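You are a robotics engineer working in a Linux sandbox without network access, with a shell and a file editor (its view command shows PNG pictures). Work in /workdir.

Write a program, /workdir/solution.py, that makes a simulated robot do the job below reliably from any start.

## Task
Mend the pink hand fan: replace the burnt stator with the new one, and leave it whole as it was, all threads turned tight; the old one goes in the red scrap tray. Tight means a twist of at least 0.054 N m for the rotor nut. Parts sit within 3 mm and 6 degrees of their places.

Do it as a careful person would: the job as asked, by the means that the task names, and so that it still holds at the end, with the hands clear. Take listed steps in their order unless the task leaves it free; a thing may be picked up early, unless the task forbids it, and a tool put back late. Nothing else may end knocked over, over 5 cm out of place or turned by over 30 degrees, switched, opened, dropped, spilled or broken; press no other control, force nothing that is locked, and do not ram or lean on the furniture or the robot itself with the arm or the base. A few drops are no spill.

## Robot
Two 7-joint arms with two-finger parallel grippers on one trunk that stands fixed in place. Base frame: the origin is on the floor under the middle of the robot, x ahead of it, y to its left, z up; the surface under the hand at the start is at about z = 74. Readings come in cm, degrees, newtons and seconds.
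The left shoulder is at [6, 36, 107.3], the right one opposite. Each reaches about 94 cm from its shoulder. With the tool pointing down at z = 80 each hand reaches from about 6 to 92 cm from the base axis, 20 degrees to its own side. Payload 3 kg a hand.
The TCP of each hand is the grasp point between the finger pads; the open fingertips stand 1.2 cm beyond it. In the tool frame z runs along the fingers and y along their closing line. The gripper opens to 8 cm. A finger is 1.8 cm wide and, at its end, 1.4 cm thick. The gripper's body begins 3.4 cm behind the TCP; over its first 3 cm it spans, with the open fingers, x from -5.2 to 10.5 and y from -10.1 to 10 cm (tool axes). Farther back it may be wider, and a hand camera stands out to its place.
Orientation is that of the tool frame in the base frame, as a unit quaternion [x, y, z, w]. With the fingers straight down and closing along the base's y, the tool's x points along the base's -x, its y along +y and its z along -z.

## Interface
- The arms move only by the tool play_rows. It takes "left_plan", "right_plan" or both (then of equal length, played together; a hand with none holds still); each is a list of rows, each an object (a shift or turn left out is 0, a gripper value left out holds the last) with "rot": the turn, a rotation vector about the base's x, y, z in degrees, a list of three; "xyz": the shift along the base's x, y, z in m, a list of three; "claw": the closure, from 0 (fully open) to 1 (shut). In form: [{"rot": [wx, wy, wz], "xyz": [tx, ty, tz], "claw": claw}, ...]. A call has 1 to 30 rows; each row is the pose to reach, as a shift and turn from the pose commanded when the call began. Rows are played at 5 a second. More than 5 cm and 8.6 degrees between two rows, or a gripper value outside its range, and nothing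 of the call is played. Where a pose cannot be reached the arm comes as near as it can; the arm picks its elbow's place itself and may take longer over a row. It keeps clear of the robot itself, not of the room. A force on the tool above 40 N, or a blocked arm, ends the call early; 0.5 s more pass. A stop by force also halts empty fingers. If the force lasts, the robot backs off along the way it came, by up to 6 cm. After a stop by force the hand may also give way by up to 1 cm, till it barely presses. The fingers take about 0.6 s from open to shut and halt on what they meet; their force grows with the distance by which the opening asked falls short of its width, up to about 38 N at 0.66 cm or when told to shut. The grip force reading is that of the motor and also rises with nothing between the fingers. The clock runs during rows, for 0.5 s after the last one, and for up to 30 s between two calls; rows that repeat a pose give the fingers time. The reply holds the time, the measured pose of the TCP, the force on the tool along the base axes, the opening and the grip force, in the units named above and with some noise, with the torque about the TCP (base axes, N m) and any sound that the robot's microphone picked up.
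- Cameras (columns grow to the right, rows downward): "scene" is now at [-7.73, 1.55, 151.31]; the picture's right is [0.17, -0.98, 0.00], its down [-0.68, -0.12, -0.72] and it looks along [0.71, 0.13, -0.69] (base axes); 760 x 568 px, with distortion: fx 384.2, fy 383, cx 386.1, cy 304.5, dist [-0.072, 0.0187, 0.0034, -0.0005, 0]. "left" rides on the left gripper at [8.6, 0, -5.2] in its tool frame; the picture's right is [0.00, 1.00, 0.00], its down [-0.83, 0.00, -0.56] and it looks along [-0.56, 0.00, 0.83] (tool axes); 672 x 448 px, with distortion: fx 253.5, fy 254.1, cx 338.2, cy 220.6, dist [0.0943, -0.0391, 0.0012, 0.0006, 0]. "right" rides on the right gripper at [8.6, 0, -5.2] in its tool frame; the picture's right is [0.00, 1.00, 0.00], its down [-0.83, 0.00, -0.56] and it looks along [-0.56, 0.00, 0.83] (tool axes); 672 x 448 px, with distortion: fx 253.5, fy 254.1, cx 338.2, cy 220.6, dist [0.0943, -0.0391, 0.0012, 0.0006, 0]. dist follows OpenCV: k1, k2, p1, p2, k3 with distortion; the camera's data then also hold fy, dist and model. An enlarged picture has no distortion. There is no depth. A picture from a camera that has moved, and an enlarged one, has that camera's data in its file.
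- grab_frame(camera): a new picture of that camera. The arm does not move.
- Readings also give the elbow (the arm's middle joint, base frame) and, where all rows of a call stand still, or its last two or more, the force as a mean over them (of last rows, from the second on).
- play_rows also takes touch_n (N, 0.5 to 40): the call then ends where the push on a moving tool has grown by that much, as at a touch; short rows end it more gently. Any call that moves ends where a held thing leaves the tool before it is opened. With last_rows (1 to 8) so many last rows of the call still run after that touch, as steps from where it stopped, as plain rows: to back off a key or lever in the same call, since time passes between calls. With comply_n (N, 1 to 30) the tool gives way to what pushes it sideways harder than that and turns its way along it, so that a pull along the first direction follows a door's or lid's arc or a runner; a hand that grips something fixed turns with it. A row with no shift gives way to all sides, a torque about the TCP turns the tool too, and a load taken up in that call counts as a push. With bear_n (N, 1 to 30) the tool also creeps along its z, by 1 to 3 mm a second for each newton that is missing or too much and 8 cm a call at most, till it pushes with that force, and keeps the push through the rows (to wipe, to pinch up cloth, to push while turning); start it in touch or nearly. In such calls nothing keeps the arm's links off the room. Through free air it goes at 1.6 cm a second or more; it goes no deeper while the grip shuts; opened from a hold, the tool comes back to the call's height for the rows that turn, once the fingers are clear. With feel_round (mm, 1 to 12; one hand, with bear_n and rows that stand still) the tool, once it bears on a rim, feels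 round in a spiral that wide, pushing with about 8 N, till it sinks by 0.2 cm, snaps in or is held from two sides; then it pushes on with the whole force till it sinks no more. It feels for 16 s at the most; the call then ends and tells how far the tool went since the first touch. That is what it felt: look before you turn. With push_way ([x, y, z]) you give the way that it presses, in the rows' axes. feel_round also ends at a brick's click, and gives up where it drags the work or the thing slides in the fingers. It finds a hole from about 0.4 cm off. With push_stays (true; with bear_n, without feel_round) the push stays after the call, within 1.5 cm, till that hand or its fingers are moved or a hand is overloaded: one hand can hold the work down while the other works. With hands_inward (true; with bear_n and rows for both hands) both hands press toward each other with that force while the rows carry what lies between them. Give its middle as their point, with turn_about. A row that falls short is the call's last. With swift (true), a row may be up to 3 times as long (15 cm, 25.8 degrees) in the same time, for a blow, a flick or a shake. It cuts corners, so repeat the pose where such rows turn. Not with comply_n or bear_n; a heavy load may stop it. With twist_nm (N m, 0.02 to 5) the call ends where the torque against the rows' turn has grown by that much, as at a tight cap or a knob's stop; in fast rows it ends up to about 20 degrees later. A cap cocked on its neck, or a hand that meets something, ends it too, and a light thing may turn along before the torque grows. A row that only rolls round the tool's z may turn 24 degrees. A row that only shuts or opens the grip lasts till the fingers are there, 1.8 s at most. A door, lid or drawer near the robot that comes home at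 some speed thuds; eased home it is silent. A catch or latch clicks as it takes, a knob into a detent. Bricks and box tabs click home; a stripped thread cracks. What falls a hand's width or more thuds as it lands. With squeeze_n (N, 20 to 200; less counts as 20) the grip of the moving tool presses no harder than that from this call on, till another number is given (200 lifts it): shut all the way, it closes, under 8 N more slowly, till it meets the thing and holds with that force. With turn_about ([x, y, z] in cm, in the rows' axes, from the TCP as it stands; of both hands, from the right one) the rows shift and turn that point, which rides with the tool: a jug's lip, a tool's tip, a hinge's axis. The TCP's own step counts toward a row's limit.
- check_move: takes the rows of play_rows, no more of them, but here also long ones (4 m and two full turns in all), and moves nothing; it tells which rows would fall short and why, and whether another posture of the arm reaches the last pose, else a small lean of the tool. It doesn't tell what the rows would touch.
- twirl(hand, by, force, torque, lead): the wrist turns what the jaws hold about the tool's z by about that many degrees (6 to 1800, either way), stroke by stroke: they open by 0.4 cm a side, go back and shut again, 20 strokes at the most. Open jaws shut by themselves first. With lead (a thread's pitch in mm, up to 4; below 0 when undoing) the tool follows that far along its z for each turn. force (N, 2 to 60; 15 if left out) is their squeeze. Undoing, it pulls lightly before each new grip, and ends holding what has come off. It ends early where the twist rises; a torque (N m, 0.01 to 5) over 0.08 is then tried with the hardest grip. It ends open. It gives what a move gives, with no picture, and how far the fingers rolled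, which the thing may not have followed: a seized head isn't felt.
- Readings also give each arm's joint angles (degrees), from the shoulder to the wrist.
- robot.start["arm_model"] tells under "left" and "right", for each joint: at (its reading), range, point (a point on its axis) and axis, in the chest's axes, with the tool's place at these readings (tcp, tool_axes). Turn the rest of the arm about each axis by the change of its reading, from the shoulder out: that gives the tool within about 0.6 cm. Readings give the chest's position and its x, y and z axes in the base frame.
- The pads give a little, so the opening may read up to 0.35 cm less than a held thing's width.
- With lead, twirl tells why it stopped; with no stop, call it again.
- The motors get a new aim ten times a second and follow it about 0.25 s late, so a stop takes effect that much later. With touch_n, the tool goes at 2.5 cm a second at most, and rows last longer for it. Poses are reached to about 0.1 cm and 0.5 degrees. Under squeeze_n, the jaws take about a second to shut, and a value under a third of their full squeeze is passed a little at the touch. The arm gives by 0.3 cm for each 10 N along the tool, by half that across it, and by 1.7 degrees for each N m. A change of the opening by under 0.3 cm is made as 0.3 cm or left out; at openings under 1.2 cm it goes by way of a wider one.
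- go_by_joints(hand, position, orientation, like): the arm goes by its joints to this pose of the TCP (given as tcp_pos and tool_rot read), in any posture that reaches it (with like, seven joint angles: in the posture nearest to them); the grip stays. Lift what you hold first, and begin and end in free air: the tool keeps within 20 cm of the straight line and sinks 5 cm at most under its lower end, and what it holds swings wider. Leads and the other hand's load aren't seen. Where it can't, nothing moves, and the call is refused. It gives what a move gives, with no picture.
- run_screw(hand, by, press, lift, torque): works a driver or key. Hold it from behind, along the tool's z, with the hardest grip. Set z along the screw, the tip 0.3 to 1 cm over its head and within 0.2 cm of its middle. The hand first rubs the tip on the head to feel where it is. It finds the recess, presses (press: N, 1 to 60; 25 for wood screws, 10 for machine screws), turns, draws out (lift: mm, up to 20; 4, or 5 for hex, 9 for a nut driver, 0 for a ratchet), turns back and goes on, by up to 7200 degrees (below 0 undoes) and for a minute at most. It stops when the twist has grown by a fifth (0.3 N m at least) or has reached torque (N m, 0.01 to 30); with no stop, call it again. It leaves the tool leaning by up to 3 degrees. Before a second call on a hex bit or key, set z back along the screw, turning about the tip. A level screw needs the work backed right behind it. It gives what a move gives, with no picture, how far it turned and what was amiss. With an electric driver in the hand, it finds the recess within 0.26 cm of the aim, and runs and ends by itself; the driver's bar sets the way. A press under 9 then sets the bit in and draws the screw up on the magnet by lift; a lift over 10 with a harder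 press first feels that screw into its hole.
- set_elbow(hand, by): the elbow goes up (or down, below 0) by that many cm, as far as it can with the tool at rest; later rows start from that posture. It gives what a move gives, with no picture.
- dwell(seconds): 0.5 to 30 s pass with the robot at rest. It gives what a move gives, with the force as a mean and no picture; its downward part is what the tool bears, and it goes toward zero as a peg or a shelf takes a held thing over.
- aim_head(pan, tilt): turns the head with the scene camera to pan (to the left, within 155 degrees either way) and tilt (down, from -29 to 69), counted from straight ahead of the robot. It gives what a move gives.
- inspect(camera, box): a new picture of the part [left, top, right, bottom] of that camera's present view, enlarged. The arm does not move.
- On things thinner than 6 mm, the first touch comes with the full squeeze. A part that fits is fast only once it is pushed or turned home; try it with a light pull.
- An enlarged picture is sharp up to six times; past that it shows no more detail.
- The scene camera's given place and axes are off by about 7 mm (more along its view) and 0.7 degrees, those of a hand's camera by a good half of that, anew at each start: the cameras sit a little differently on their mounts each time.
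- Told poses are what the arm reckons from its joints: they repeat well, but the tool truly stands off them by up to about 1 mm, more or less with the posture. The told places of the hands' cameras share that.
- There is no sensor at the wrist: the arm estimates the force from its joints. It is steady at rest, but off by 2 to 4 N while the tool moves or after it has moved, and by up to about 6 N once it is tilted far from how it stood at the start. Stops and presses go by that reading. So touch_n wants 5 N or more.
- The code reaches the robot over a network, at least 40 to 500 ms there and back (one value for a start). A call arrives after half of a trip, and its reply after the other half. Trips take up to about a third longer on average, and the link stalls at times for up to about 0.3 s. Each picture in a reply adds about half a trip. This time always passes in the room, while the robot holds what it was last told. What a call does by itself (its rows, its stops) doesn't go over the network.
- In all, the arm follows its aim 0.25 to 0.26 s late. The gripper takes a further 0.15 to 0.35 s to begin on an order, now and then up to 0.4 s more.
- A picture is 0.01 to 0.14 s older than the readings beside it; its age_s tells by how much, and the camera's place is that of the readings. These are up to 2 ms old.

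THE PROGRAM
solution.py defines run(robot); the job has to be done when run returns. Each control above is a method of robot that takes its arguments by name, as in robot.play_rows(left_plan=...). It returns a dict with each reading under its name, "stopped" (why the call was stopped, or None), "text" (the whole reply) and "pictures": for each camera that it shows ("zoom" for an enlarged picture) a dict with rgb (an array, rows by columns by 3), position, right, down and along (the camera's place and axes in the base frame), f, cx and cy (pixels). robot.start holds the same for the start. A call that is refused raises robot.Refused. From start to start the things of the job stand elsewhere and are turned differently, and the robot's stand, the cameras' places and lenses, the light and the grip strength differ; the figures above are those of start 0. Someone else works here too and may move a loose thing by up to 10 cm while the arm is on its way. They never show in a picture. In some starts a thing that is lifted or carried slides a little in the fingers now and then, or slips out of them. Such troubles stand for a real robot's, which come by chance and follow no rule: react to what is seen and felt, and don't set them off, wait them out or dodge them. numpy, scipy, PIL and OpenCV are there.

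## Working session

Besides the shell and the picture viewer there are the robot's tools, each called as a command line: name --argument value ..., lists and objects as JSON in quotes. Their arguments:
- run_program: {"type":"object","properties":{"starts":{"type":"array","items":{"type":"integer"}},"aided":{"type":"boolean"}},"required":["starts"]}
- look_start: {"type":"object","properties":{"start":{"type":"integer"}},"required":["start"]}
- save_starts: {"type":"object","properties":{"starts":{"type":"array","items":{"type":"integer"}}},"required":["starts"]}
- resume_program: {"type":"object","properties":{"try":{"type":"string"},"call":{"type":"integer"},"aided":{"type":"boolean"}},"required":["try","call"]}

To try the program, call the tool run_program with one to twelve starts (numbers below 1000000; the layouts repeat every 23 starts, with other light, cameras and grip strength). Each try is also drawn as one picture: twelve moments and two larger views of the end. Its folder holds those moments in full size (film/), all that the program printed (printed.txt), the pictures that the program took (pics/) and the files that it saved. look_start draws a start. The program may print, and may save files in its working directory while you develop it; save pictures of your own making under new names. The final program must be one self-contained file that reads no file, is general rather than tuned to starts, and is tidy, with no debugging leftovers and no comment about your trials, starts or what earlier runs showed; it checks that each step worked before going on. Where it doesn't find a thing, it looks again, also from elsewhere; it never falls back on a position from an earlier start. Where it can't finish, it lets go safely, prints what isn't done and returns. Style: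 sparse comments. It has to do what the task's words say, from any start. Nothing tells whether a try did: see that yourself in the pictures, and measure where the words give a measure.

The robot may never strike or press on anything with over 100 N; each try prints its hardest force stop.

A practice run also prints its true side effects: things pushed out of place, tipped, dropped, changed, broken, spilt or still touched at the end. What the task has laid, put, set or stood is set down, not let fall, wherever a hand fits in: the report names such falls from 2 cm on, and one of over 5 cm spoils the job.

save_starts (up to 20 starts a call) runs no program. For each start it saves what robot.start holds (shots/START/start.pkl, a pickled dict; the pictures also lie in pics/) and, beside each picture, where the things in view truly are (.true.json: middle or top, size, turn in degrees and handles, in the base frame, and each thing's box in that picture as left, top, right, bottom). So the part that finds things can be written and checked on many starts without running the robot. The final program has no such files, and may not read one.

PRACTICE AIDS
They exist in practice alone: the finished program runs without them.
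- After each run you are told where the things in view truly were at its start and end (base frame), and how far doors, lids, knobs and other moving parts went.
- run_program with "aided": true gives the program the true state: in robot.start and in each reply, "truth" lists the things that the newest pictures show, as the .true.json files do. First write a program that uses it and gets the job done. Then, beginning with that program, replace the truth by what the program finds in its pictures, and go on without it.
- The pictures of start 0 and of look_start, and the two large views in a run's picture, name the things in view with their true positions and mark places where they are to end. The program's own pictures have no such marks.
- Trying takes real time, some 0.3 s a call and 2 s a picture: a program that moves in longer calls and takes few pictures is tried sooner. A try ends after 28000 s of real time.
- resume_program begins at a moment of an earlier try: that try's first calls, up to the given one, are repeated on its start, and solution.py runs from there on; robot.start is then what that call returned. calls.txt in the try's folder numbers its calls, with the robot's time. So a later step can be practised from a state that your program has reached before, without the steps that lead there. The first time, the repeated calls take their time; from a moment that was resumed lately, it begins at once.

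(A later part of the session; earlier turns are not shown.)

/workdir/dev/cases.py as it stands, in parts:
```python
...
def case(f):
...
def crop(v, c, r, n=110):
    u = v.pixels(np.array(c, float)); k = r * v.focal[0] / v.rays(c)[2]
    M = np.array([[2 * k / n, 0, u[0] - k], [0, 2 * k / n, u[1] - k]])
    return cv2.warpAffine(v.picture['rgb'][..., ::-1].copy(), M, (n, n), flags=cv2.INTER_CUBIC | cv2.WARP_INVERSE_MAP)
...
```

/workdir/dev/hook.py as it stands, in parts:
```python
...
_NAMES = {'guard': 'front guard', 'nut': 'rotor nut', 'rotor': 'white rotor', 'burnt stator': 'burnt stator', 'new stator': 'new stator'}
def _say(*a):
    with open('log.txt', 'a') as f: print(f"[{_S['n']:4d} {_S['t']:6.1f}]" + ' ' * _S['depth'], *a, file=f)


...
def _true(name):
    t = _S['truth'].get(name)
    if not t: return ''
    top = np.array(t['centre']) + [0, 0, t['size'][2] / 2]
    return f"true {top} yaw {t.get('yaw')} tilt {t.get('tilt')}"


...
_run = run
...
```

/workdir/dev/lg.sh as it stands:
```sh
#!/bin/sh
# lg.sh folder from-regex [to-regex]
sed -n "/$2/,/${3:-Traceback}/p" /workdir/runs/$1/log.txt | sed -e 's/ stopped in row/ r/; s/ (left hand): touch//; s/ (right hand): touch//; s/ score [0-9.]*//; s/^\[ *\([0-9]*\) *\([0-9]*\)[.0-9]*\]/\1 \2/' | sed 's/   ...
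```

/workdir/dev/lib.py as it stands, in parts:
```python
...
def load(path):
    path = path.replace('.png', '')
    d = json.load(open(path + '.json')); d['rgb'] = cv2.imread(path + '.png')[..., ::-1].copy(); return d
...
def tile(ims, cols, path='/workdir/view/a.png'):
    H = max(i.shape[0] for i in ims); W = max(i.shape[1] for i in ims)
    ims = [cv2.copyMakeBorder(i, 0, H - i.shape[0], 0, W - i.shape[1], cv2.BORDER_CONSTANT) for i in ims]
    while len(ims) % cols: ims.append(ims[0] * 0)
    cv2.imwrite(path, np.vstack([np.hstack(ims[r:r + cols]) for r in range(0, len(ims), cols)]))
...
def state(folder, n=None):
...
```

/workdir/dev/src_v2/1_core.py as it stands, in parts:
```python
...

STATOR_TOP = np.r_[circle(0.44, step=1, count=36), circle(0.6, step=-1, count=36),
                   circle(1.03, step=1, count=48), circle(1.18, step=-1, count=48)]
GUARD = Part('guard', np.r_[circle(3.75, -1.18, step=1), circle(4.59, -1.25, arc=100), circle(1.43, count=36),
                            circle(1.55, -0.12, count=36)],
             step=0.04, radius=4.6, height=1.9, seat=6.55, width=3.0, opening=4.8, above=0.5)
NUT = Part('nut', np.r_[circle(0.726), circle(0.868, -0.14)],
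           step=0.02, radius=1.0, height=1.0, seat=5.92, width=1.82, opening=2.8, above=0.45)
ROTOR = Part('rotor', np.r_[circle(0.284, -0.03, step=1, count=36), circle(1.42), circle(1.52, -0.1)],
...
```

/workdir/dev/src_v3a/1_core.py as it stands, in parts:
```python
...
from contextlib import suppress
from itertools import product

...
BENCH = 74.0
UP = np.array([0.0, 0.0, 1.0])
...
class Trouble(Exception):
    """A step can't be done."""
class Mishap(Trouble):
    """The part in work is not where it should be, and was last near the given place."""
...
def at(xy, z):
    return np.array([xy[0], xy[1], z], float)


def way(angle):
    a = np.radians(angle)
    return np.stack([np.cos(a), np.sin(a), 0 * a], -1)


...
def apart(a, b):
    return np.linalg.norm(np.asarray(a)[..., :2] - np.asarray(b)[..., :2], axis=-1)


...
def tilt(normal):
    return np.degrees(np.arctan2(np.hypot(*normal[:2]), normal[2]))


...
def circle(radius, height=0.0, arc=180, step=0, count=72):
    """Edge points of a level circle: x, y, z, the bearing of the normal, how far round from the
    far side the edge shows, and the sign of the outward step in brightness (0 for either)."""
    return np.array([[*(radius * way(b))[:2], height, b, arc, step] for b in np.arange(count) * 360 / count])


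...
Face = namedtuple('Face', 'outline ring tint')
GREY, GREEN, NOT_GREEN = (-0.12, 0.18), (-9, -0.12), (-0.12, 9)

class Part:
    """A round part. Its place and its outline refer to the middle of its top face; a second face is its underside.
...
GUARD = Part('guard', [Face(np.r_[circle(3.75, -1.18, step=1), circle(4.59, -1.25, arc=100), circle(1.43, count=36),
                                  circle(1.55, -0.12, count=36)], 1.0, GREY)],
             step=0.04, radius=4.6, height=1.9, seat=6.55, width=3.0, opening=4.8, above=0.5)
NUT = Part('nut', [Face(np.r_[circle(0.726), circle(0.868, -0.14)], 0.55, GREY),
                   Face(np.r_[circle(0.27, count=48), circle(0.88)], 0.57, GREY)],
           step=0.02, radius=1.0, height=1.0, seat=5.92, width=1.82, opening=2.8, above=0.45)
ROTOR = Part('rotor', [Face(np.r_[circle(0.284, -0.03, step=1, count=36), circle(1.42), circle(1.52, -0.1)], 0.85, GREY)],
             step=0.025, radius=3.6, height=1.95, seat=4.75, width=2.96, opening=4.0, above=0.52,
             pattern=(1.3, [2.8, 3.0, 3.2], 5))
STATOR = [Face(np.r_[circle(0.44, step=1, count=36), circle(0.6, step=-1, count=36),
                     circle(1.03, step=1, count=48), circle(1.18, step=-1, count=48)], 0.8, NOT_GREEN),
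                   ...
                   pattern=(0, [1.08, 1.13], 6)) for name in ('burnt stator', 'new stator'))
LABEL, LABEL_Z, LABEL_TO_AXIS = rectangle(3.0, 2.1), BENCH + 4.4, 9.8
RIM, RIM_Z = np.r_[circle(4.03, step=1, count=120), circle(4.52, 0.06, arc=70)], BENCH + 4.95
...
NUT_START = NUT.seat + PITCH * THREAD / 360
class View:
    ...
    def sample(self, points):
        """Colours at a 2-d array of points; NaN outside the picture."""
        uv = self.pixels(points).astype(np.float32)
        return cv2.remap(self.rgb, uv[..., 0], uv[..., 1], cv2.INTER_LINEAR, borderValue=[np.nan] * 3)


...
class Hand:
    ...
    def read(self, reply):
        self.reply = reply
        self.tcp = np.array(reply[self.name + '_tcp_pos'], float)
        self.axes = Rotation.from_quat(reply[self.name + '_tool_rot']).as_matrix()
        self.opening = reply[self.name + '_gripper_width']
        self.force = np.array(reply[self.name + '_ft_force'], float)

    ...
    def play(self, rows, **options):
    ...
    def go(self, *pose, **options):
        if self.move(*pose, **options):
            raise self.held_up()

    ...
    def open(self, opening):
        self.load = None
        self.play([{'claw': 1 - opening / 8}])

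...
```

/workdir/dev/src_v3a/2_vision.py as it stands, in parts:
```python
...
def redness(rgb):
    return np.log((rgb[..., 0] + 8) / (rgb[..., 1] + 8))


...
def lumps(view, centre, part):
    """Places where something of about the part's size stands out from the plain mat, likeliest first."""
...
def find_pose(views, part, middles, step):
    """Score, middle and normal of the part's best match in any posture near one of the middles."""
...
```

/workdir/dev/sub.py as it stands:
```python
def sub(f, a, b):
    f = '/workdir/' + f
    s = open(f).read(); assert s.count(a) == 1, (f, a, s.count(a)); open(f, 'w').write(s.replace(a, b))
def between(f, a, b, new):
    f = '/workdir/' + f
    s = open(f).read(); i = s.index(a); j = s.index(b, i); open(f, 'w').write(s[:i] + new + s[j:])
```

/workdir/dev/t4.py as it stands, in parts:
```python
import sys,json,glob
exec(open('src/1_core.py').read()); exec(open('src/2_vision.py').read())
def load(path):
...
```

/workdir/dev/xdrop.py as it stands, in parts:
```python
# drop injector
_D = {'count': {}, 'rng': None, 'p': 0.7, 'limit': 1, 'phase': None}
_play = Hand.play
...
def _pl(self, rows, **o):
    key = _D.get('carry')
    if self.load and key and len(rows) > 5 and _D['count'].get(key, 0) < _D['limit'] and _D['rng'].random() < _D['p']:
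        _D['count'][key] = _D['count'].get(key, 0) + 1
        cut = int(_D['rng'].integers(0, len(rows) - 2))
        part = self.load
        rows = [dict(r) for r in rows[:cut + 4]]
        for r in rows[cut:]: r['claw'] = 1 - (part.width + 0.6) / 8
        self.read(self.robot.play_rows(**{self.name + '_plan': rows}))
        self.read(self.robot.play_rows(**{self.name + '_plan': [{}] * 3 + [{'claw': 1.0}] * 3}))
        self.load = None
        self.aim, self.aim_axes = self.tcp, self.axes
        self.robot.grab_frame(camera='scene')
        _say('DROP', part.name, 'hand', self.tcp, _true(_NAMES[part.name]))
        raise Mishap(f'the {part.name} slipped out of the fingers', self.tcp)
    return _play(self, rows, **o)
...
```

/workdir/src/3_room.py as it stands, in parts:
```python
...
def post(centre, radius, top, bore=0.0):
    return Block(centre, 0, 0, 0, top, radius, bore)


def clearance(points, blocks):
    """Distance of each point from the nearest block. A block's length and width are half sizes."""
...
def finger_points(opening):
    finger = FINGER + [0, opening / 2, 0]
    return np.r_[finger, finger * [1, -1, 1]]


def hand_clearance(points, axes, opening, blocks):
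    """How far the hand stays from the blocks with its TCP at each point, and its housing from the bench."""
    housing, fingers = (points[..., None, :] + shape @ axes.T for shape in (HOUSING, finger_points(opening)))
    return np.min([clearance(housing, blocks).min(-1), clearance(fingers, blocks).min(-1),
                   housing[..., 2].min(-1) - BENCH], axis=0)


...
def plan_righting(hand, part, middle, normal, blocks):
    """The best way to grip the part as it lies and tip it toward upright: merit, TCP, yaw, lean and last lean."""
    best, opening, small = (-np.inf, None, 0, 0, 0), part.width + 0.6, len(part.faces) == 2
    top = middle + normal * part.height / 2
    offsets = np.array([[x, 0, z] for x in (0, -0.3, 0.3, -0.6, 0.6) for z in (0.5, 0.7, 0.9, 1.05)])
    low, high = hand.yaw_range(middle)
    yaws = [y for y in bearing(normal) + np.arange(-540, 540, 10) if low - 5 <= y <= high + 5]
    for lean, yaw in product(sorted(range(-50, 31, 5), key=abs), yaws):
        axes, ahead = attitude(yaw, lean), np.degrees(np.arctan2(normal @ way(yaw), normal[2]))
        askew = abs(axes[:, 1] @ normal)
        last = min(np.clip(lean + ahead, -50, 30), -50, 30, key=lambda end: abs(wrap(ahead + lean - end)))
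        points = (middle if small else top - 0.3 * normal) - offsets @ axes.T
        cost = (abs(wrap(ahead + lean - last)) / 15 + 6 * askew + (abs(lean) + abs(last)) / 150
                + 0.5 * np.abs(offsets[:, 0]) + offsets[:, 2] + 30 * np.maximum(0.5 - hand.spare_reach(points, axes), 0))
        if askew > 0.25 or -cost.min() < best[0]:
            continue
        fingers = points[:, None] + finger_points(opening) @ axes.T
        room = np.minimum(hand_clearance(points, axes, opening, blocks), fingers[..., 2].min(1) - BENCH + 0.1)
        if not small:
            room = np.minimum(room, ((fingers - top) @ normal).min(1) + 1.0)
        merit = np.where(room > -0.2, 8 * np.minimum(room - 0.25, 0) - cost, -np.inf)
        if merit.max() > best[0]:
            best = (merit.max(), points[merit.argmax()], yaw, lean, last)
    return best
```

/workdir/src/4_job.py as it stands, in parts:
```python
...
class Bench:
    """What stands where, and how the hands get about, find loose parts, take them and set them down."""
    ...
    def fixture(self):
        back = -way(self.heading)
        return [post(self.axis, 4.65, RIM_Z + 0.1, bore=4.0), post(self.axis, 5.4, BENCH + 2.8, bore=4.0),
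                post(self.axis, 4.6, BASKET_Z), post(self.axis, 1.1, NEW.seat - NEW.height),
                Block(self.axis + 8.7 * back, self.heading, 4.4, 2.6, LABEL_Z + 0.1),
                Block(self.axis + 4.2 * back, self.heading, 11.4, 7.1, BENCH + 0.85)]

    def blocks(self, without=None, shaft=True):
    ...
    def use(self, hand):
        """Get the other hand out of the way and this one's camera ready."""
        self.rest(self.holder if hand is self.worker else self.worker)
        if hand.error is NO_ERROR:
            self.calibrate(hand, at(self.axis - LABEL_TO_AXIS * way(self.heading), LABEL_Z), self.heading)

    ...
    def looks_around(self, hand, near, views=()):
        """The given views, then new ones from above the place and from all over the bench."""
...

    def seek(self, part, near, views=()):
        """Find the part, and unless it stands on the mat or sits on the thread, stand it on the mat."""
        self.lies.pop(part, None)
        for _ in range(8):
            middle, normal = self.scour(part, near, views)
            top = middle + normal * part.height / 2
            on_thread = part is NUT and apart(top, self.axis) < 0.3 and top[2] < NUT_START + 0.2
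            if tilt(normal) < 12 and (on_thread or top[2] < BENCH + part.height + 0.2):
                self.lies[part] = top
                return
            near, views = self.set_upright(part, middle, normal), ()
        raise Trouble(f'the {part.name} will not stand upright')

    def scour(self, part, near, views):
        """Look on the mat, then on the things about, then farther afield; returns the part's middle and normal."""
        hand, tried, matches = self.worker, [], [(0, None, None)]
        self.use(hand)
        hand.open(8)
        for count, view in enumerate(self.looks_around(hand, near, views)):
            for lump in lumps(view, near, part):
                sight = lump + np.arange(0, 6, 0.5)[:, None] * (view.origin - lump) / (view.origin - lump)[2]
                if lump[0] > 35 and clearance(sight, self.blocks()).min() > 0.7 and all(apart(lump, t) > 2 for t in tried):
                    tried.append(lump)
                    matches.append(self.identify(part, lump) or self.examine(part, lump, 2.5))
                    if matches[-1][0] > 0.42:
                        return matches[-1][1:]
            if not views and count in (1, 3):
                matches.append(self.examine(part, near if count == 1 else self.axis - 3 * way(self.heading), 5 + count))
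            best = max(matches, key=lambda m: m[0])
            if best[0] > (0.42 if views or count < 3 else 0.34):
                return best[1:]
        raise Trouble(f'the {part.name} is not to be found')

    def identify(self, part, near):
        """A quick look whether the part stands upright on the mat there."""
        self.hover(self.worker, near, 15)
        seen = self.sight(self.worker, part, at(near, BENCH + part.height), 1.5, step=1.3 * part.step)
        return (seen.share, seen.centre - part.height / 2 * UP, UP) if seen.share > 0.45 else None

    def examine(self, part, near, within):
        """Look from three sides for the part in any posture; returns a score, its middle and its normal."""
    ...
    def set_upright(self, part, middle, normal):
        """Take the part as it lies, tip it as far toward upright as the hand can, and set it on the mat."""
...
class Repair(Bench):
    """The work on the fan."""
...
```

```bash
cd /workdir && echo 139; dev/lg.sh 046_start139 "DROP burnt" END | grep -E "DROP|pose|righting l|= examine|= ident|grip|raised| ! " | cut -c1-150 | head -24; echo 140;  dev/lg.sh 046_start140 "fit rotor" END | cut -c1-150 | head -24; echo 143;  dev/lg.sh 046_start143 "fit rotor" END | grep -E "DROP|pose|righting l|= examine|= ident|grip|raised| ! "| cut -c1-150 | head -24
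```

```text
139
164 396 DROP burnt stator hand [67.41 -9.55 79.49] true [69. -4.6 75.75] yaw -105.0 tilt 90
164 396 raised Mishap the burnt stator slipped out of the fingers
173 409 = identify true [69. -4.6 75.75] yaw -105.0 tilt 90
179 421 pose 0.25 [69.92 -5.12 74.77] tilt 78 to 159
179 421 = examine (0.25, [69.92 -5.12 74.77], [-0.91 0.35 0.21]) true [69. -4.6 75.75] yaw -105.0 tilt 90
187 445 pose 0.36 [ 62.95 -14.12 77. ] tilt 41 to -176
187 445 = examine (0.36, [ 62.95 -14.12 77. ], [-0.66 -0.05 0.75]) true [69. -4.6 75.75] yaw -105.0 tilt 90
197 485 pose 0.34 [67.17 2.94 78.48] tilt 62 to -117
197 485 = examine (0.34, [67.17 2.94 78.48], [-0.4 -0.79 0.46]) true [69. -4.6 75.75] yaw -105.0 tilt 90
197 485 righting left (-4.51, [ 62.95 -14.12 78.05], 4.18, 0, -41.13)
209 531 = identify true [69. -4.6 75.75] yaw -105.0 tilt 90
215 543 pose 0.27 [68.62 -4.42 74.1 ] tilt 87 to -19
215 543 = examine (0.27, [68.62 -4.42 74.1 ], [ 0.95 -0.32 0.06]) true [69. -4.6 75.75] yaw -105.0 tilt 90
223 567 pose 0.41 [ 61.85 -19.83 74.41] tilt 100 to 4
223 567 = examine (0.41, [ 61.85 -19.83 74.41], [ 0.98 0.07 -0.17]) true [69. -4.6 75.75] yaw -105.0 tilt 90
233 608 pose 0.33 [67.7 2.97 79.59] tilt 61 to -111
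233 608 = examine (0.33, [67.7 2.97 79.59], [-0.31 -0.82 0.48]) true [69. -4.6 75.75] yaw -105.0 tilt 90
233 608 righting left (-7.61, [ 61.85 -19.83 75.11], -175.65, 0, -50.00)
236 634 ! r 12 [61.76, -19.83, 78.22] [2.6, -0.6, 0.3]
242 646 = identify true [69. -4.6 75.75] yaw -105.0 tilt 90
248 658 pose 0.28 [68.64 -4.34 74.11] tilt 88 to -16
248 658 = examine (0.28, [68.64 -4.34 74.11], [ 0.96 -0.28 0.04]) true [69. -4.6 75.75] yaw -105.0 tilt 90
256 683 pose 0.40 [ 61.83 -22.62 74.33] tilt 97 to 1
256 683 = examine (0.40, [ 61.83 -22.62 74.33], [ 0.99 0.02 -0.12]) true [69. -4.6 75.75] yaw -105.0 tilt 90
140
234 506 fit rotor
234 506 bring rotor 360
237 510 = find_axis [78.95 16.07 79. ] true [74.9 16. 79.6] yaw -89.0 tilt 0
237 510 fetch left rotor
237 510 pick left rotor 39.91 0
240 515 = sight <[75.6 38.9 75.98] share 0.91> rotor true [75.8 38.9 76. ] yaw -86.0 tilt 0
245 524 = sight <[75.56 38.95 77.99] share 0.81> rotor true [75.8 39. 78. ] yaw -86.0 tilt 0
245 524 = in_hand 77.99 held [ 0. -0.01 0.48]
248 531 DROP rotor hand [77.79 23.71 82.48] true [78.2 30.3 76.2] yaw -79.0 tilt 5
248 531 raised Mishap the rotor slipped out of the fingers
248 531 recover rotor [77.79 23.71 82.48]
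249 533 seek rotor [77.79 23.71 82.48]
249 533 scour rotor [77.79 23.71 82.48] ()
252 537 identify rotor [78.19 30.71 74.97]
254 541 = sight <[78.13 30.26 75.95] share 0.53> rotor true [78.2 30.3 76.2] yaw -79.0 tilt 5
254 541 = identify (0.53, [78.13 30.26 74.98], [0. 0. 1.]) true [78.2 30.3 76.2] yaw -79.0 tilt 5
254 541 = scour ([78.13 30.26 74.98], [0. 0. 1.]) 
254 541 fit rotor
254 541 bring rotor 360
257 546 = find_axis [78.95 16.05 78.97] true [74.9 16. 79.6] yaw -89.0 tilt 0
257 546 fetch left rotor
257 546 pick left rotor -30.09 0
260 551 = sight <[78.16 30.17 75.95] share 0.27> rotor true [78.2 30.3 76.2] yaw -79.0 tilt 5
260 551 seek rotor [78.13 30.26 75.95]
143
239 529 DROP rotor hand [69.3 7.85 83.28] true [69.4 15.2 76.8] yaw -43.0 tilt 2
239 529 raised Mishap the rotor slipped out of the fingers
251 556 pose 0.29 [70.37 13.66 79.88] tilt 80 to -60
251 556 = examine (0.29, [70.37 13.66 79.88], [ 0.49 -0.85 0.18]) true [69.4 15.2 76.8] yaw -43.0 tilt 2
261 590 pose 0.28 [67.2 14.58 74.72] tilt 25 to 148
261 590 = examine (0.28, [67.2 14.58 74.72], [-0.36 0.23 0.91]) true [69.4 15.2 76.8] yaw -43.0 tilt 2
282 665 raised Trouble the rotor is not to be found
```

```bash
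cd /workdir && cat > /tmp/m.py <<'EOF'
__name__ = 'x'
exec(open('/workdir/dev/cases.py').read())
ims = []
for f in ('046_start138/pose140', '046_start138/pose158', '046_start139/pose179', '046_start139/pose187', '046_start141/pose176', '046_start143/pose251'):
    c = case(f'/workdir/runs/{f}.pkl')
    d = pickle.load(open(f'/workdir/runs/{f}.pkl', 'rb'))
    print(f, c['truth'], np.linalg.norm(d['middles'] - c['truth']['centre'], axis=1).min())
    ims.append(np.hstack([crop(v, c['truth']['centre'], c['part'].radius * 2, 220) for v in c['views']]))
tile(ims, 2)
EOF
python /tmp/m.py
```

```text
046_start138/pose140 {'name': 'rotor nut', 'centre': [76.3, 17.8, 77.5], 'size': [1.9, 1.9, 1.0], 'yaw': 115.0, 'tilt': 23, 'foot_top_z': [76.5, 78.5]} 1.3702873786180723
046_start138/pose158 {'name': 'rotor nut', 'centre': [76.3, 17.8, 77.5], 'size': [1.9, 1.9, 1.0], 'yaw': 115.0, 'tilt': 23, 'foot_top_z': [76.5, 78.5]} 0.6450182826964792
046_start139/pose179 {'name': 'burnt stator', 'centre': [69.0, -4.6, 75.2], 'size': [2.4, 2.4, 1.1], 'yaw': -105.0, 'tilt': 90, 'foot_top_z': [73.8, 76.6]} 0.1269104014649821
046_start139/pose187 {'name': 'burnt stator', 'centre': [69.0, -4.6, 75.2], 'size': [2.4, 2.4, 1.1], 'yaw': -105.0, 'tilt': 90, 'foot_top_z': [73.8, 76.6]} 0.18501689112078595
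046_start141/pose176 {'name': 'burnt stator', 'centre': [79.0, -4.2, 77.2], 'size': [2.4, 2.4, 1.1], 'yaw': -91.0, 'tilt': 0, 'foot_top_z': [76.6, 77.8]} 0.16182552332685454
046_start143/pose251 {'name': 'white rotor', 'centre': [69.4, 15.2, 75.8], 'size': [7.1, 7.2, 2.0], 'yaw': -43.0, 'tilt': 2, 'foot_top_z': [74.6, 77.0]} 1.4360100974575354
```

View /workdir/view/a.png

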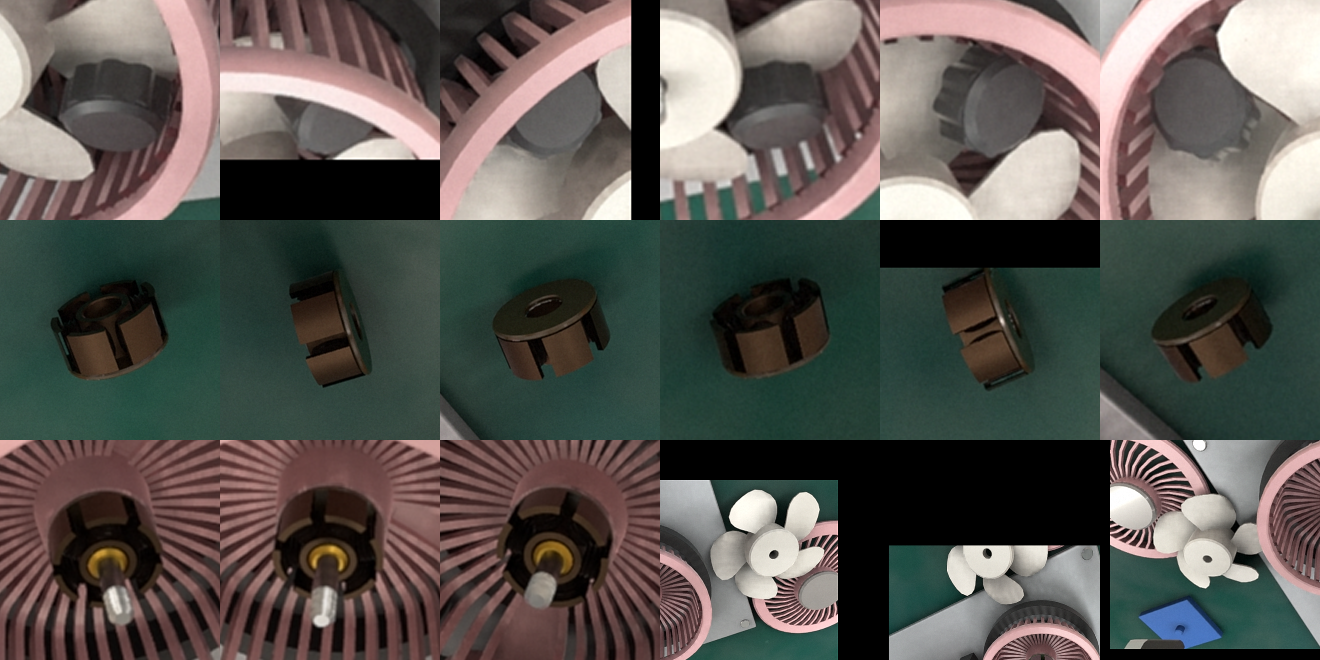

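```bash
cd /workdir && grep -l "left the tool\|slipped" runs/0[2-3]*/log.txt | while read f; do echo "== $f"; grep -B4 -A1 -m1 "left the tool\|slipped" $f | cut -c1-210; done; ls -d runs/0[2-3]*_start* | wc -l
```

```text
== runs/028_start105/log.txt
[ 150  292.1]    fetch rotor
[ 150  292.1]     pick left rotor 0.13 0
[ 155  298.4]      = sight <[63.86 42.07 75.92] share 0.81 score 0.43> rotor true [64.1 42.  76. ] yaw -90.0 tilt 0
[ 159  305.7]     = pick True 
[ 160  307.3]      ! stopped in row 5 (left hand): the held thing left the tool  [63.87, 42.1, 85.7] [0.2, -0.1, -0.9]
[ 160  307.3]    raised Slipped the rotor slipped out of the fingers
== runs/028_start108/log.txt
[ 136  266.3]       = inspect_lump True 
[ 136  266.3]     = pick False 
[ 136  266.3]     pick left new stator -0.03 0
[ 140  270.4]      = sight <[72.9  26.02 75.05] share 0.66 score 0.68> new stator true [72.9  26.   75.15] yaw -12.0 tilt 0
[ 144  276.9]        ! stopped in row 2 (left hand): the held thing left the tool  [72.91, 26.02, 76.91] [-1.6, 0.6, -0.3]
[ 144  276.9]      raised Slipped the new stator slipped out of the fingers
== runs/035_start110/log.txt
[ 133  300.0]  lift_off rotor
[ 136  305.0]   = find_axis  [78.99 10.91 78.91] true [74.9 10.9 79.6] yaw -90.0 tilt 0
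[ 140  312.4]  park left
[ 143  318.6]   DROP rotor hand [67.04  1.63 79.74] true [73.1  3.8 76.8] yaw -94.0 tilt 14
[ 143  318.6]   raised Mishap the rotor slipped out of the fingers
[ 143  318.6] recover rotor [67.04  1.63 79.74]
== runs/035_start19/log.txt
[  49  109.8]    = sight <[74.13  6.06 80.59] share 0.48 score 0.47> guard true [74.   6.  80.7] yaw -90.0 tilt 0
[  49  109.8]   = find_axis  [74.13  6.06 80.59] true [69.9  6.  79.6] yaw -90.0 tilt 0
[  53  117.1]  park left
[  56  124.6]   DROP guard hand [75.97 30.21 79.56] true [75.5 24.9 76. ] yaw -90.0 tilt 0
[  56  124.6]   raised Mishap the guard slipped out of the fingers
[  56  124.6] recover guard [75.97 30.21 79.56]
== runs/035_start2/log.txt
[ 107  235.3]  lift_off rotor
[ 110  240.3]   = find_axis  [78.99 16.03 78.99] true [74.9 16.  79.6] yaw -90.0 tilt 0
[ 114  247.2]  park left
[ 117  254.8]   DROP rotor hand [75.03 44.03 77.97] true [75.1 44.3 76. ] yaw -90.0 tilt 0
[ 117  254.8]   raised Mishap the rotor slipped out of the fingers
[ 117  254.8] recover rotor [75.03 44.03 77.97]
== runs/035_start8/log.txt
[  49  110.0]    = sight <[63.93  6.05 80.6 ] share 0.68 score 0.51> guard true [64.   6.1 80.7] yaw -90.0 tilt 0
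[  49  110.0]   = find_axis  [63.93  6.05 80.6 ] true [59.8  6.1 79.6] yaw -90.0 tilt 0
[  53  117.7]  park left
[  56  124.6]   DROP guard hand [69.91 22.04 79.58] true [68.4 18.2 76. ] yaw -90.0 tilt 0
[  56  124.6]   raised Mishap the guard slipped out of the fingers
[  56  124.6] recover guard [69.91 22.04 79.58]
== runs/036_start125/log.txt
[ 114  259.7]  = plan_scrap (-1.06, [76.47 -9.07 75.43], -0.07, 16) 
[ 114  259.7]  lift_off burnt stator
[ 117  264.8]   = find_axis  [78.88 15.89 78.99] true [74.8 15.9 79.6] yaw -90.0 tilt 0
[ 121  272.9]  = plan_scrap (-1.06, [76.47 -9.07 75.43], -0.07, 16) 
[ 122  276.3]    ! stopped in row 9 (left hand): the held thing left the tool  [77.49, 3.67, 78.91] [-0.4, -0.6, 1.7]
[ 122  276.3]  raised Mishap the burnt stator slipped out of the fingers
== runs/037_start136/log.txt
[  45   96.9]  lift_off guard
[  49  105.7]    = sight <[74.08  5.94 80.57] share 0.71 score 0.48> guard true [74.   5.9 80.7] yaw -90.0 tilt 0
[  49  105.7]   = find_axis  [74.08  5.94 80.57] true [69.9  5.9 79.6] yaw -90.0 tilt 0
[  53  112.2]  park left
[  54  115.9]     ! stopped in row 14 (left hand): the held thing left the tool  [58.39, 19.9, 79.62] [0.0, -0.4, 0.3]
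[  54  115.9]   raised Mishap the guard slipped out of the fingers
82
```

```bash
cd /workdir && cat > /tmp/m.py <<'EOF'
__name__ = 'x'
exec(open('/workdir/dev/cases.py').read())
c = case('/workdir/runs/046_start139/pose179.pkl')
for v in c['views'][::2]:
    im = crop(v, c['truth']['centre'], 1.4, 12)[..., ::-1].astype(float)
    print(np.round(redness(im)[2:7] * 100).astype(int))
c = case('/workdir/runs/046_start141/pose176.pkl')
for v in c['views']:
    print(np.percentile(redness(v.sample((np.array([79, -4.2, 77.71]) + 0.8 * way(np.arange(0, 360, 10)))[None])), [10, 50, 90]))
c = case('/workdir/runs/046_start139/pose223.pkl')
for v in c['views']:
    r = redness(v.rgb); print(np.percentile(r[r > 0.55], [5, 25, 50, 90]))
EOF
python /tmp/m.py
```

```text
[[-36 -41 -55 -63 -61 -42  45  43  18   0 -41 -41]
 [-40 -41 -41  22  23  15  28   4 -10  15   0 -45]
 [-38 -36  39   6  41  31  29   0  17 -17  19 -50]
 [-41  -9  49   0  -4  11  28  27  25  33  31 -44]
 [-36 -24  11  36  29 -13  29  42  35  32  32 -18]]
[[-46 -42 -47 -83 -77  -6   6  -9   0   3 -17 -49]
 [-42 -40 -38  -3 -10  10  48  11  -5   0   9 -43]
 [-35 -30  -6  -8  11  36  34  -2   8  20   3 -44]
 [-38  -5  -3  -3   3   3   5   3  15  26  10 -26]
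 [-31   0   3   5   5  10  16  60  27  26  24 -10]]
[0.167 0.293 0.359]
[0.079 0.297 0.417]
[0.082 0.237 0.355]
[0.86  0.954 1.006 1.47 ]
[0.637 0.715 0.775 1.559]
[0.714 0.87  0.996 1.671]
```

```bash
cd /workdir && python - <<'EOF'
exec(open('/workdir/dev/sub.py').read())
sub('src/1_core.py', "GREY, GREEN, NOT_GREEN = (-0.12, 0.18), (-9, -0.12), (-0.12, 9)", "GREY, GREEN, BROWN, COPPER = (-0.12, 0.18), (-9, -0.12), (-0.2, 0.5), (-0.12, 0.9)")
between('src/1_core.py', 'STATOR = [', 'LABEL, LABEL_Z', '''STATOR_TOP = np.r_[circle(0.44, step=1, count=36), circle(0.6, step=-1, count=36),
                   circle(1.03, step=1, count=48), circle(1.18, step=-1, count=48)]
STATOR_BOARD = np.r_[circle(0.42, count=36), circle(1.2, count=48)]
BURNT, NEW = (Part(name, [Face(STATOR_TOP, 0.8, coils), Face(STATOR_BOARD, 0.8, board)], step=0.025, radius=1.2,
                   height=1.03, seat=3.71, width=2.3, opening=3.2, above=0.42, pattern=(0, [1.08, 1.13], 6))
              for name, coils, board in (('burnt stator', BROWN, BROWN), ('new stator', COPPER, GREEN)))
''')
EOF
cat > dev/loc3.py <<'EOF'
__name__, MAIN = 'x', __name__ == '__main__'
exec(open('/workdir/dev/cases.py').read())
def one(f):
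    f = f'/workdir/runs/{f}.pkl' if f[0] != '/' else f
    c = case(f); d = pickle.load(open(f, 'rb')); T = c['truth']
    s, m, n = find_pose(c['views'], c['part'], d['middles'], d['step'])
    return f"{f[14:]} {c['part'].name} score {s:.2f} at {m.round(1)} err {np.abs(m - T['centre']).max():.1f} tilt {tilt(n):.0f}/{T['tilt']} cand {np.linalg.norm(d['middles'] - T['centre'], axis=1).min():.1f}"
if MAIN:
    from multiprocessing import Pool
    __name__ = '__main__'; one.__module__ = '__main__'
    with Pool(2) as p: print('\n'.join(p.map(one, sys.argv[1:], 1)))
EOF
OMP_NUM_THREADS=1 python dev/loc3.py 046_start139/pose{179,187,197,215,223,256} 046_start141/pose{176,204,222} 045_start137/pose{199,333}
```

```text
046_start139/pose179.pkl burnt stator score 0.49 at [69.  -4.6 75.1] err 0.1 tilt 90/90 cand 0.1
046_start139/pose187.pkl burnt stator score 0.45 at [68.9 -4.6 75.1] err 0.1 tilt 90/90 cand 0.2
046_start139/pose197.pkl burnt stator score 0.35 at [69.   5.8 76.6] err 10.4 tilt 150/90 cand 2.3
046_start139/pose215.pkl burnt stator score 0.47 at [69.  -4.6 75.1] err 0.1 tilt 90/90 cand 0.2
046_start139/pose223.pkl burnt stator score 0.23 at [ 62.3 -20.4  75.6] err 15.8 tilt 78/90 cand 3.5
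046_start139/pose256.pkl burnt stator score 0.21 at [ 67.7 -24.   77.7] err 19.4 tilt 126/90 cand 9.3
046_start141/pose176.pkl burnt stator score 0.48 at [79.1 -4.3 77.1] err 0.1 tilt 1/0 cand 0.2
046_start141/pose204.pkl burnt stator score 0.32 at [ 63.5 -16.8  76.1] err 4.3 tilt 81/5 cand 1.1
046_start141/pose222.pkl burnt stator score 0.32 at [76.9 -1.6 76.8] err 17.7 tilt 68/5 cand 10.5
045_start137/pose199.pkl new stator score 0.43 at [62.7 10.5 75.3] err 0.1 tilt 1/0 cand 0.1
045_start137/pose333.pkl new stator score 0.30 at [68.1  2.6 79.7] err 3.5 tilt 49/9 cand 0.1
```

```bash
cd /workdir && python - <<'EOF'
exec(open('/workdir/dev/sub.py').read())
sub('src/1_core.py', "(-0.12, 0.9)", "(-0.12, 9)")
between('src/4_job.py', '    def seek(', '    def identify(', '''    def seek(self, part, near, views=()):
        """Find the part, and unless it stands well on the mat or sits on the thread, stand it on the mat."""
        doubted = self.lies.pop(part, -UP)
        for _ in range(8):
            middle, normal = self.scour(part, near, views)
            on_shaft = apart(middle, self.axis) < 0.4 and tilt(normal) < 12
            if on_shaft:
                middle, normal = at(self.axis, middle[2]), UP
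            top = middle + normal * part.height / 2
            on_mat = tilt(normal) < 12 and top[2] < BENCH + part.height + 0.2 and apart(top, doubted) > 0.6
            if on_mat or on_shaft and part is NUT and top[2] < NUT_START + 0.2:
                self.lies[part] = top
                return
            near, views = self.set_upright(part, middle, normal), ()
        raise Trouble(f'the {part.name} will not stand upright')

    def scour(self, part, near, views):
        """Look for the part on the mat and, by turns, on the things about; returns its middle and normal."""
        hand, tried, matches = self.worker, [], [(0, None, None)]
        self.use(hand)
        hand.open(8)
        stations = sorted((self.axis + 6.5 * way(self.heading + b) for b in (-75, 75, 180)), key=lambda s: apart(s, near))
        stations = [None] * (1 + 2 * len(views)) + [near] + stations
        for view, station in zip_longest(self.looks_around(hand, near, views), stations):
            for lump in lumps(view, near, part):
                sight = lump + np.arange(0, 6, 0.5)[:, None] * (view.origin - lump) / (view.origin - lump)[2]
                if lump[0] > 35 and clearance(sight, self.blocks()).min() > 0.7 and all(apart(lump, t) > 2 for t in tried):
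                    tried.append(lump)
                    matches.append(self.identify(part, lump) or self.examine(part, lump, 2.5))
                    if matches[-1][0] > 0.42:
                        return matches[-1][1:]
            if station is not None:
                matches.append(self.examine(part, station, 6.5))
            best = max(matches, key=lambda m: m[0])
            if best[0] > (0.36 if station is stations[-1] else 0.42):
                return best[1:]
        raise Trouble(f'the {part.name} is not to be found')

''')
sub('src/1_core.py', "from itertools import product", "from itertools import product, zip_longest")
sub('src/3_room.py', '''        fingers = points[:, None] + finger_points(opening) @ axes.T
        room = np.minimum(hand_clearance(points, axes, opening, blocks), fingers[..., 2].min(1) - BENCH + 0.1)
''', '''        fingers = points[:, None] + finger_points(part.width) @ axes.T
        room = np.min([hand_clearance(points, axes, opening, blocks), clearance(fingers, blocks).min(1),
                       fingers[..., 2].min(1) - BENCH + 0.1], axis=0)
''')
sub('src/4_job.py', "post(self.axis, 1.1, NEW.seat - NEW.height)", "post(self.axis, 1.2, NEW.seat - NEW.height)")
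EOF
python - <<'EOF'
exec(open('/workdir/dev/lib.py').read())
job = state('046_start141', 176)
job.fixed
for part, z in ((BURNT, 77.2), (BURNT, 77.1), (BURNT, 77.3), (BURNT, 78.3)):
    job.fitted = []
    print(plan_righting(job.worker, part, at(job.axis, z), UP, job.blocks()))
job.fitted = [NEW]
print(plan_righting(job.worker, ROTOR, at(job.axis, 77.8), UP, job.blocks()))
job.fitted = [NEW, ROTOR]
print(plan_righting(job.worker, NUT, at(job.axis, 80.2), UP, job.blocks()))
print(plan_righting(job.worker, NUT, at(job.axis + 1.25 * way(0), 79.25), UP, job.blocks()))
job.fitted = [NEW, ROTOR, NUT]
print(plan_righting(job.worker, GUARD, at(job.axis, 79.7), UP, job.blocks()))
EOF
```

```text
(np.float64(-1.05), array([79.001, -4.273, 78.25 ]), np.float64(-60.0), 0, np.float64(0.0))
(np.float64(-1.05), array([79.001, -4.273, 78.15 ]), np.float64(-60.0), 0, np.float64(0.0))
(np.float64(-0.9), array([79.001, -4.273, 78.2  ]), np.float64(-60.0), 0, np.float64(0.0))
(np.float64(-0.5), array([79.001, -4.273, 78.8  ]), np.float64(-60.0), 0, np.float64(0.0))
(np.float64(-0.9), array([79.001, -4.273, 79.375]), np.float64(-60.0), 0, np.float64(0.0))
(np.float64(-0.5), array([79.001, -4.273, 80.7  ]), np.float64(-60.0), 0, np.float64(0.0))
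(np.float64(-0.5666666666666667), array([80.208, -4.265, 79.748]), np.float64(170.0), -5, np.float64(-5.0))
(np.float64(-0.9), array([79.001, -4.273, 81.25 ]), np.float64(-60.0), 0, np.float64(0.0))
```

```bash
cd /workdir && python - <<'EOF'
exec(open('/workdir/dev/sub.py').read())
sub('src/1_core.py', "from itertools import product, zip_longest", "from itertools import product")
sub('src/4_job.py', '''        stations = sorted((self.axis + 6.5 * way(self.heading + b) for b in (-75, 75, 180)), key=lambda s: apart(s, near))
        stations = [None] * (1 + 2 * len(views)) + [near] + stations
        for view, station in zip_longest(self.looks_around(hand, near, views), stations):
''', '''        stations = [] if views else [near, *(self.axis + 6.5 * way(self.heading + np.array([-75, 75, 180])))]
        stations.sort(key=lambda s: -apart(s, near))
        for view in self.looks_around(hand, near, views):
''')
sub('src/4_job.py', '''            if station is not None:
                matches.append(self.examine(part, station, 6.5))
''', '''            if stations:
                matches.append(self.examine(part, stations.pop(), 6.5))
''')
sub('src/4_job.py', "(0.36 if station is stations[-1] else 0.42)", "(0.42 if stations else 0.36)")
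s = open('/workdir/dev/xdrop.py').read()
s = s.replace("rows[:cut + 4]", "rows[:cut + 3]").replace("'p': 0.7", "'p': 0.5")
open('/workdir/dev/xdrop.py', 'w').write(s)
EOF
cat > dev/xlift.py <<'EOF'

# drops at the lift and just over the shaft
_D = {'done': set(), 'rng': None}
_lift, _bring = Bench.lift, Repair.bring


def _drop(job, hand):
    part = hand.load
    hand.load = None
    hand.play([{'claw': 1 - (part.width + 0.6) / 8}] * 4)
    hand.play([{'xyz': [0, 0, 0.01]}] * 2)
    hand.aim = hand.tcp
    hand.robot.grab_frame(camera=hand.name)
    _say('DROP', part.name, 'hand', hand.tcp, _true(_NAMES[part.name]))
    raise Mishap(f'the {part.name} slipped out of the fingers', hand.tcp)


def _l(self, hand, by=2.0):
    key = ('off', hand.load.name)
    if apart(hand.aim, self.axis) < 1 and key not in _D['done']:
        _D['done'].add(key)
        _lift(self, hand, _D['rng'].uniform(0.5, 4))
        _drop(self, hand)
    _lift(self, hand, by)


def _b(self, part, *a):
    _bring(self, part, *a)
    key = ('on', part.name)
    if key not in _D['done']:
        _D['done'].add(key)
        self.worker.go(self.worker.aim + _D['rng'].uniform(0, 1) * UP + _D['rng'].normal(0, 0.05, 3))
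        _drop(self, self.worker)
Bench.lift, Repair.bring = _l, _b


def experiment(robot):
    _D['rng'] = np.random.default_rng(int(robot.start['pictures']['scene']['rgb'].astype(np.int64).sum()))
    _run(robot)
EOF
dev/build.sh dev/xlift.py
cat > dev/all.sh <<'EOF'
#!/bin/sh
for f in /workdir/runs/$1_start*; do echo "== $(basename $f)"; /workdir/dev/lg.sh $(basename $f) . END | grep -E "DROP|pose|raised|Traceback|Error|left the|FINAL|File |righting (l|r).*inf" | grep -v "raised Mishap.*slipped" | cut -c1-${2:-150}; done
EOF
chmod +x dev/all.sh
```

```text
(no output)
```

run_program --starts '[144,145,146,147]' --aided true

```text
start 144: the program ran to its end; ended at 451 s after 205 calls; force stops 0; side effects: none; picture: runs/047_start144/film.png
truly, at the start (base frame, cm): new stator middle [70.2, -1.9, 74.6], turned 76.0 degrees; white rotor middle [74.2, 11.0, 77.8], turned -90.0 degrees; front guard middle [74.0, 11.0, 79.6], turned -90.0 degrees; rework scrap top [72.0, -14.0, 74.4], turned -90.0 degrees; red scrap tray middle [72.0, -14.0, 75.5], turned -90.0 degrees; spare part peg middle [68.0, 28.0, 74.6], turned -90.0 degrees; pink hand fan middle [69.9, 11.0, 77.2], turned -90.0 degrees
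truly, at the end (base frame, cm): new stator middle [70.2, -1.9, 74.6], turned 76.0 degrees; white rotor middle [74.2, 11.2, 77.8], turned -89.0 degrees; rotor nut middle [74.0, 11.2, 79.9], turned 88.0 degrees; front guard middle [56.0, 27.0, 75.0], turned -75.0 degrees; rework scrap top [72.0, -14.0, 74.4], turned -90.0 degrees; spare part peg middle [68.0, 28.0, 74.6], turned -90.0 degrees
Trying again: the guard slipped out of the fingers.
Trying again: the nut slipped out of the fingers.
Stopped: the nut does not come off. Not done: take off the nut; take off the rotor; scrap the burnt stator; fit the new stator; fit the rotor; screw on the nut; tighten the nut; snap on the guard.

start 145: the program ran to its end; ended at 434 s after 205 calls; force stops 0; side effects: none; picture: runs/047_start145/film.png
truly, at the start (base frame, cm): new stator middle [80.9, 23.0, 74.6], turned -135.0 degrees; white rotor middle [79.2, 11.0, 77.8], turned -90.0 degrees; front guard middle [79.0, 11.0, 79.6], turned -90.0 degrees; rework scrap top [77.0, -14.0, 74.4], turned -90.0 degrees; red scrap tray middle [77.0, -14.0, 75.5], turned -90.0 degrees; spare part peg middle [73.0, 28.0, 74.6], turned -90.0 degrees; pink hand fan middle [74.8, 11.0, 77.2], turned -90.0 degrees
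truly, at the end (base frame, cm): new stator middle [80.9, 23.0, 74.6], turned -135.0 degrees; white rotor middle [79.1, 11.1, 77.8], turned -89.0 degrees; rotor nut middle [78.9, 11.1, 79.9], turned 91.0 degrees; front guard middle [61.0, 27.0, 75.0], turned -75.0 degrees; rework scrap top [77.0, -14.0, 74.4], turned -90.0 degrees; spare part peg middle [73.0, 28.0, 74.6], turned -90.0 degrees
Trying again: the guard slipped out of the fingers.
Trying again: the nut slipped out of the fingers.
Stopped: the nut does not come off. Not done: take off the nut; take off the rotor; scrap the burnt stator; fit the new stator; fit the rotor; screw on the nut; tighten the nut; snap on the guard.

start 146: the program ran to its end; ended at 434 s after 206 calls; force stops 0; side effects: none; picture: runs/047_start146/film.png
truly, at the start (base frame, cm): new stator middle [53.2, 16.2, 74.6], turned -8.0 degrees; white rotor middle [64.2, 6.0, 77.8], turned -90.0 degrees; front guard middle [64.0, 6.0, 79.6], turned -90.0 degrees; rework scrap top [62.0, -19.0, 74.4], turned -90.0 degrees; spare part peg middle [58.0, 23.0, 74.6], turned -90.0 degrees; red scrap tray middle [62.0, -19.0, 75.5], turned -90.0 degrees; pink hand fan middle [59.8, 6.0, 77.2], turned -90.0 degrees
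truly, at the end (base frame, cm): new stator middle [53.2, 16.2, 74.6], turned -8.0 degrees; white rotor middle [64.1, 6.1, 77.8], turned -89.0 degrees; rotor nut middle [64.0, 6.1, 79.9], turned 94.0 degrees; front guard middle [70.0, 22.0, 75.0], turned -75.0 degrees; rework scrap top [62.0, -19.0, 74.4], turned -90.0 degrees; spare part peg middle [58.0, 23.0, 74.6], turned -90.0 degrees; red scrap tray middle [62.0, -19.0, 75.5], turned -90.0 degrees
Trying again: the guard slipped out of the fingers.
Trying again: the nut slipped out of the fingers.
Stopped: the nut does not come off. Not done: take off the nut; take off the rotor; scrap the burnt stator; fit the new stator; fit the rotor; screw on the nut; tighten the nut; snap on the guard.

start 147: the program ran to its end; ended at 464 s after 206 calls; force stops 0; side effects: none; picture: runs/047_start147/film.png
truly, at the start (base frame, cm): new stator middle [78.4, 33.8, 74.6], turned -160.0 degrees; white rotor middle [74.2, 16.0, 77.8], turned -90.0 degrees; front guard middle [74.0, 16.0, 79.6], turned -90.0 degrees; rework scrap top [72.0, -9.0, 74.4], turned -90.0 degrees; red scrap tray middle [72.0, -9.0, 75.5], turned -90.0 degrees; spare part peg middle [68.0, 33.0, 74.6], turned -90.0 degrees; pink hand fan middle [69.9, 16.0, 77.2], turned -90.0 degrees
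truly, at the end (base frame, cm): new stator middle [78.4, 33.8, 74.6], turned -160.0 degrees; white rotor middle [74.1, 16.1, 77.8], turned -90.0 degrees; rotor nut middle [73.9, 16.2, 79.9], turned 92.0 degrees; front guard middle [56.1, 32.1, 75.0], turned -75.0 degrees; rework scrap top [72.0, -9.0, 74.4], turned -90.0 degrees; spare part peg middle [68.0, 33.0, 74.6], turned -90.0 degrees; pink hand fan middle [69.8, 16.1, 77.2], turned -89.0 degrees
Trying again: the guard slipped out of the fingers.
Trying again: the nut slipped out of the fingers.
Stopped: the nut does not come off. Not done: take off the nut; take off the rotor; scrap the burnt stator; fit the new stator; fit the rotor; screw on the nut; tighten the nut; snap on the guard.
```

```bash
cd /workdir && dev/all.sh 047
```

```text
== 047_start144
56 120 DROP guard hand [74.13 11.01 84.46] true [74. 11. 80.7] yaw -90.0 tilt 0
65 136 pose 0.45 [74.02 11.01 79.81] tilt 0 to 180
125 282 DROP nut hand [74.02 11.07 83.38] true [74. 11. 80.4] yaw 86.0 tilt 0
135 300 pose 0.48 [74.1 11.07 79.85] tilt 1 to -47
202 443 raised Trouble the nut does not come off
205 451 FINAL front gua [-18. 15.8 75. ] 14 t0 | rotor nut [-0. 0. 79.9] 177 t0 | white rot [ 0.2 0. 77.8] 0 t0 | new stato [ -3.8 -13.1 74.6] 165 t0
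== 047_start145
56 113 DROP guard hand [79.01 10.97 83.25] true [79. 11. 80.7] yaw -90.0 tilt 0
66 129 pose 0.43 [78.95 11.03 79.81] tilt 0 to -152
126 272 DROP nut hand [78.93 11. 84.75] true [79. 11. 80.4] yaw 89.0 tilt 0
135 288 pose 0.44 [78.92 11.06 79.86] tilt 1 to -72
202 426 raised Trouble the nut does not come off
205 433 FINAL front gua [-17.9 15.9 75. ] 14 t0 | rotor nut [-0. 0. 79.9] 180 t0 | white rot [ 0.2 0. 77.8] 0 t0 | new stato [ 2. 11.9 74.6] -46 t0
== 047_start146
56 113 DROP guard hand [63.98 6.08 82.78] true [64. 6. 80.7] yaw -90.0 tilt 0
66 130 pose 0.42 [63.94 6.12 79.81] tilt 0 to 21
127 273 DROP nut hand [63.85 6.08 86.13] true [63.9 6.1 80.4] yaw 91.0 tilt 0
136 289 pose 0.44 [63.87 6.15 79.87] tilt 1 to -42
203 427 raised Trouble the nut does not come off
206 433 FINAL front gua [ 6.1 15.8 75. ] 14 t0 | rotor nut [ 0.1 -0.1 79.9] 183 t0 | white rot [ 0.2 -0.1 77.8] 0 t0 | new stato [-10.7 10. 74.6] 81 t
== 047_start147
56 122 DROP guard hand [74.16 16.1 85.11] true [74.1 16.1 80.7] yaw -90.0 tilt 0
65 139 pose 0.45 [74.14 16.14 79.81] tilt 0 to 105
126 289 DROP nut hand [74.11 16.1 83.16] true [74. 16.1 80.4] yaw 90.0 tilt 0
136 308 pose 0.45 [74.06 16.2 79.87] tilt 3 to -89
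203 456 raised Trouble the nut does not come off
206 464 FINAL front gua [-17.8 15.9 75. ] 14 t0 | rotor nut [-0. 0. 79.9] 181 t0 | white rot [ 0.2 -0.1 77.8] -1 t0 | new stato [ 4.5 17.6 74.6] -71 t
```

```bash
cd /workdir && dev/lg.sh 047_start145 "lift_off nut" END | cut -c1-170 | head -60; python - <<'EOF'
exec(open('/workdir/dev/lib.py').read())
fs = sorted(glob.glob('/workdir/runs/047_start145/pics/*.png'), key=lambda f: int(f.split('/')[-1].split('_')[0]))
print([f.split('/')[-1] for f in fs[-22:]])
tile([cv2.resize(cv2.imread(f), None, fx=0.6, fy=0.6) for f in [fs[-17]] + fs[-11:-6] + fs[-2:]], 4)
EOF
```

```text
81 175 lift_off nut
84 180 = find_axis [78.93 11.02 78.99] true [74.9 11. 79.6] yaw -90.0 tilt 0
122 267 = nut_holds False 
126 272 DROP nut hand [78.93 11. 84.75] true [79. 11. 80.4] yaw 89.0 tilt 0
126 272 raised Mishap the nut slipped out of the fingers
126 272 recover nut [78.93 11. 84.75]
126 272 seek nut [78.93 11. 84.75]
126 272 scour nut [78.93 11. 84.75] ()
129 277 examine nut [78.93 11. 84.75] 6.50
135 288 pose 0.44 [78.92 11.06 79.86] tilt 1 to -72
135 288 = examine (0.44, [78.92 11.06 79.86], [ 0. -0.01 1. ]) true [79. 11. 80.4] yaw 89.0 tilt 0
135 288 = scour ([78.92 11.06 79.86], [ 0. -0.01 1. ]) 
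135 288 lay_aside nut
135 288 lift_off nut
139 312 = find_axis [78.88 11. 79. ] true [74.8 11. 79.6] yaw -90.0 tilt 0
146 329 = nut_holds True 
153 342 = nut_holds True 
160 354 = nut_holds True 
167 366 = nut_holds True 
174 378 = nut_holds True 
181 390 = nut_holds True 
188 401 = nut_holds True 
195 413 = nut_holds True 
202 426 = nut_holds True 
202 426 raised Trouble the nut does not come off
202 426 stand_back
205 433 FINAL front gua [-17.9 15.9 75. ] 14 t0 | rotor nut [-0. 0. 79.9] 180 t0 | white rot [ 0.2 0. 77.8] 0 t0 | new stato [ 2. 11.9 74.6] -46 t0
205 433 END
['079_zoom.png', '082_zoom.png', '084_zoom.png', '101_left.png', '103_zoom.png', '106_zoom.png', '151_zoom.png', '155_left.png', '159_left.png', '161_zoom.png', '163_zoom.png', '165_zoom.png', '170_zoom.png', '177_zoom.png', '184_zoom.png', '192_zoom.png', '200_zoom.png', '207_zoom.png', '215_zoom.png', '222_zoom.png', '230_zoom.png', '237_zoom.png']
```

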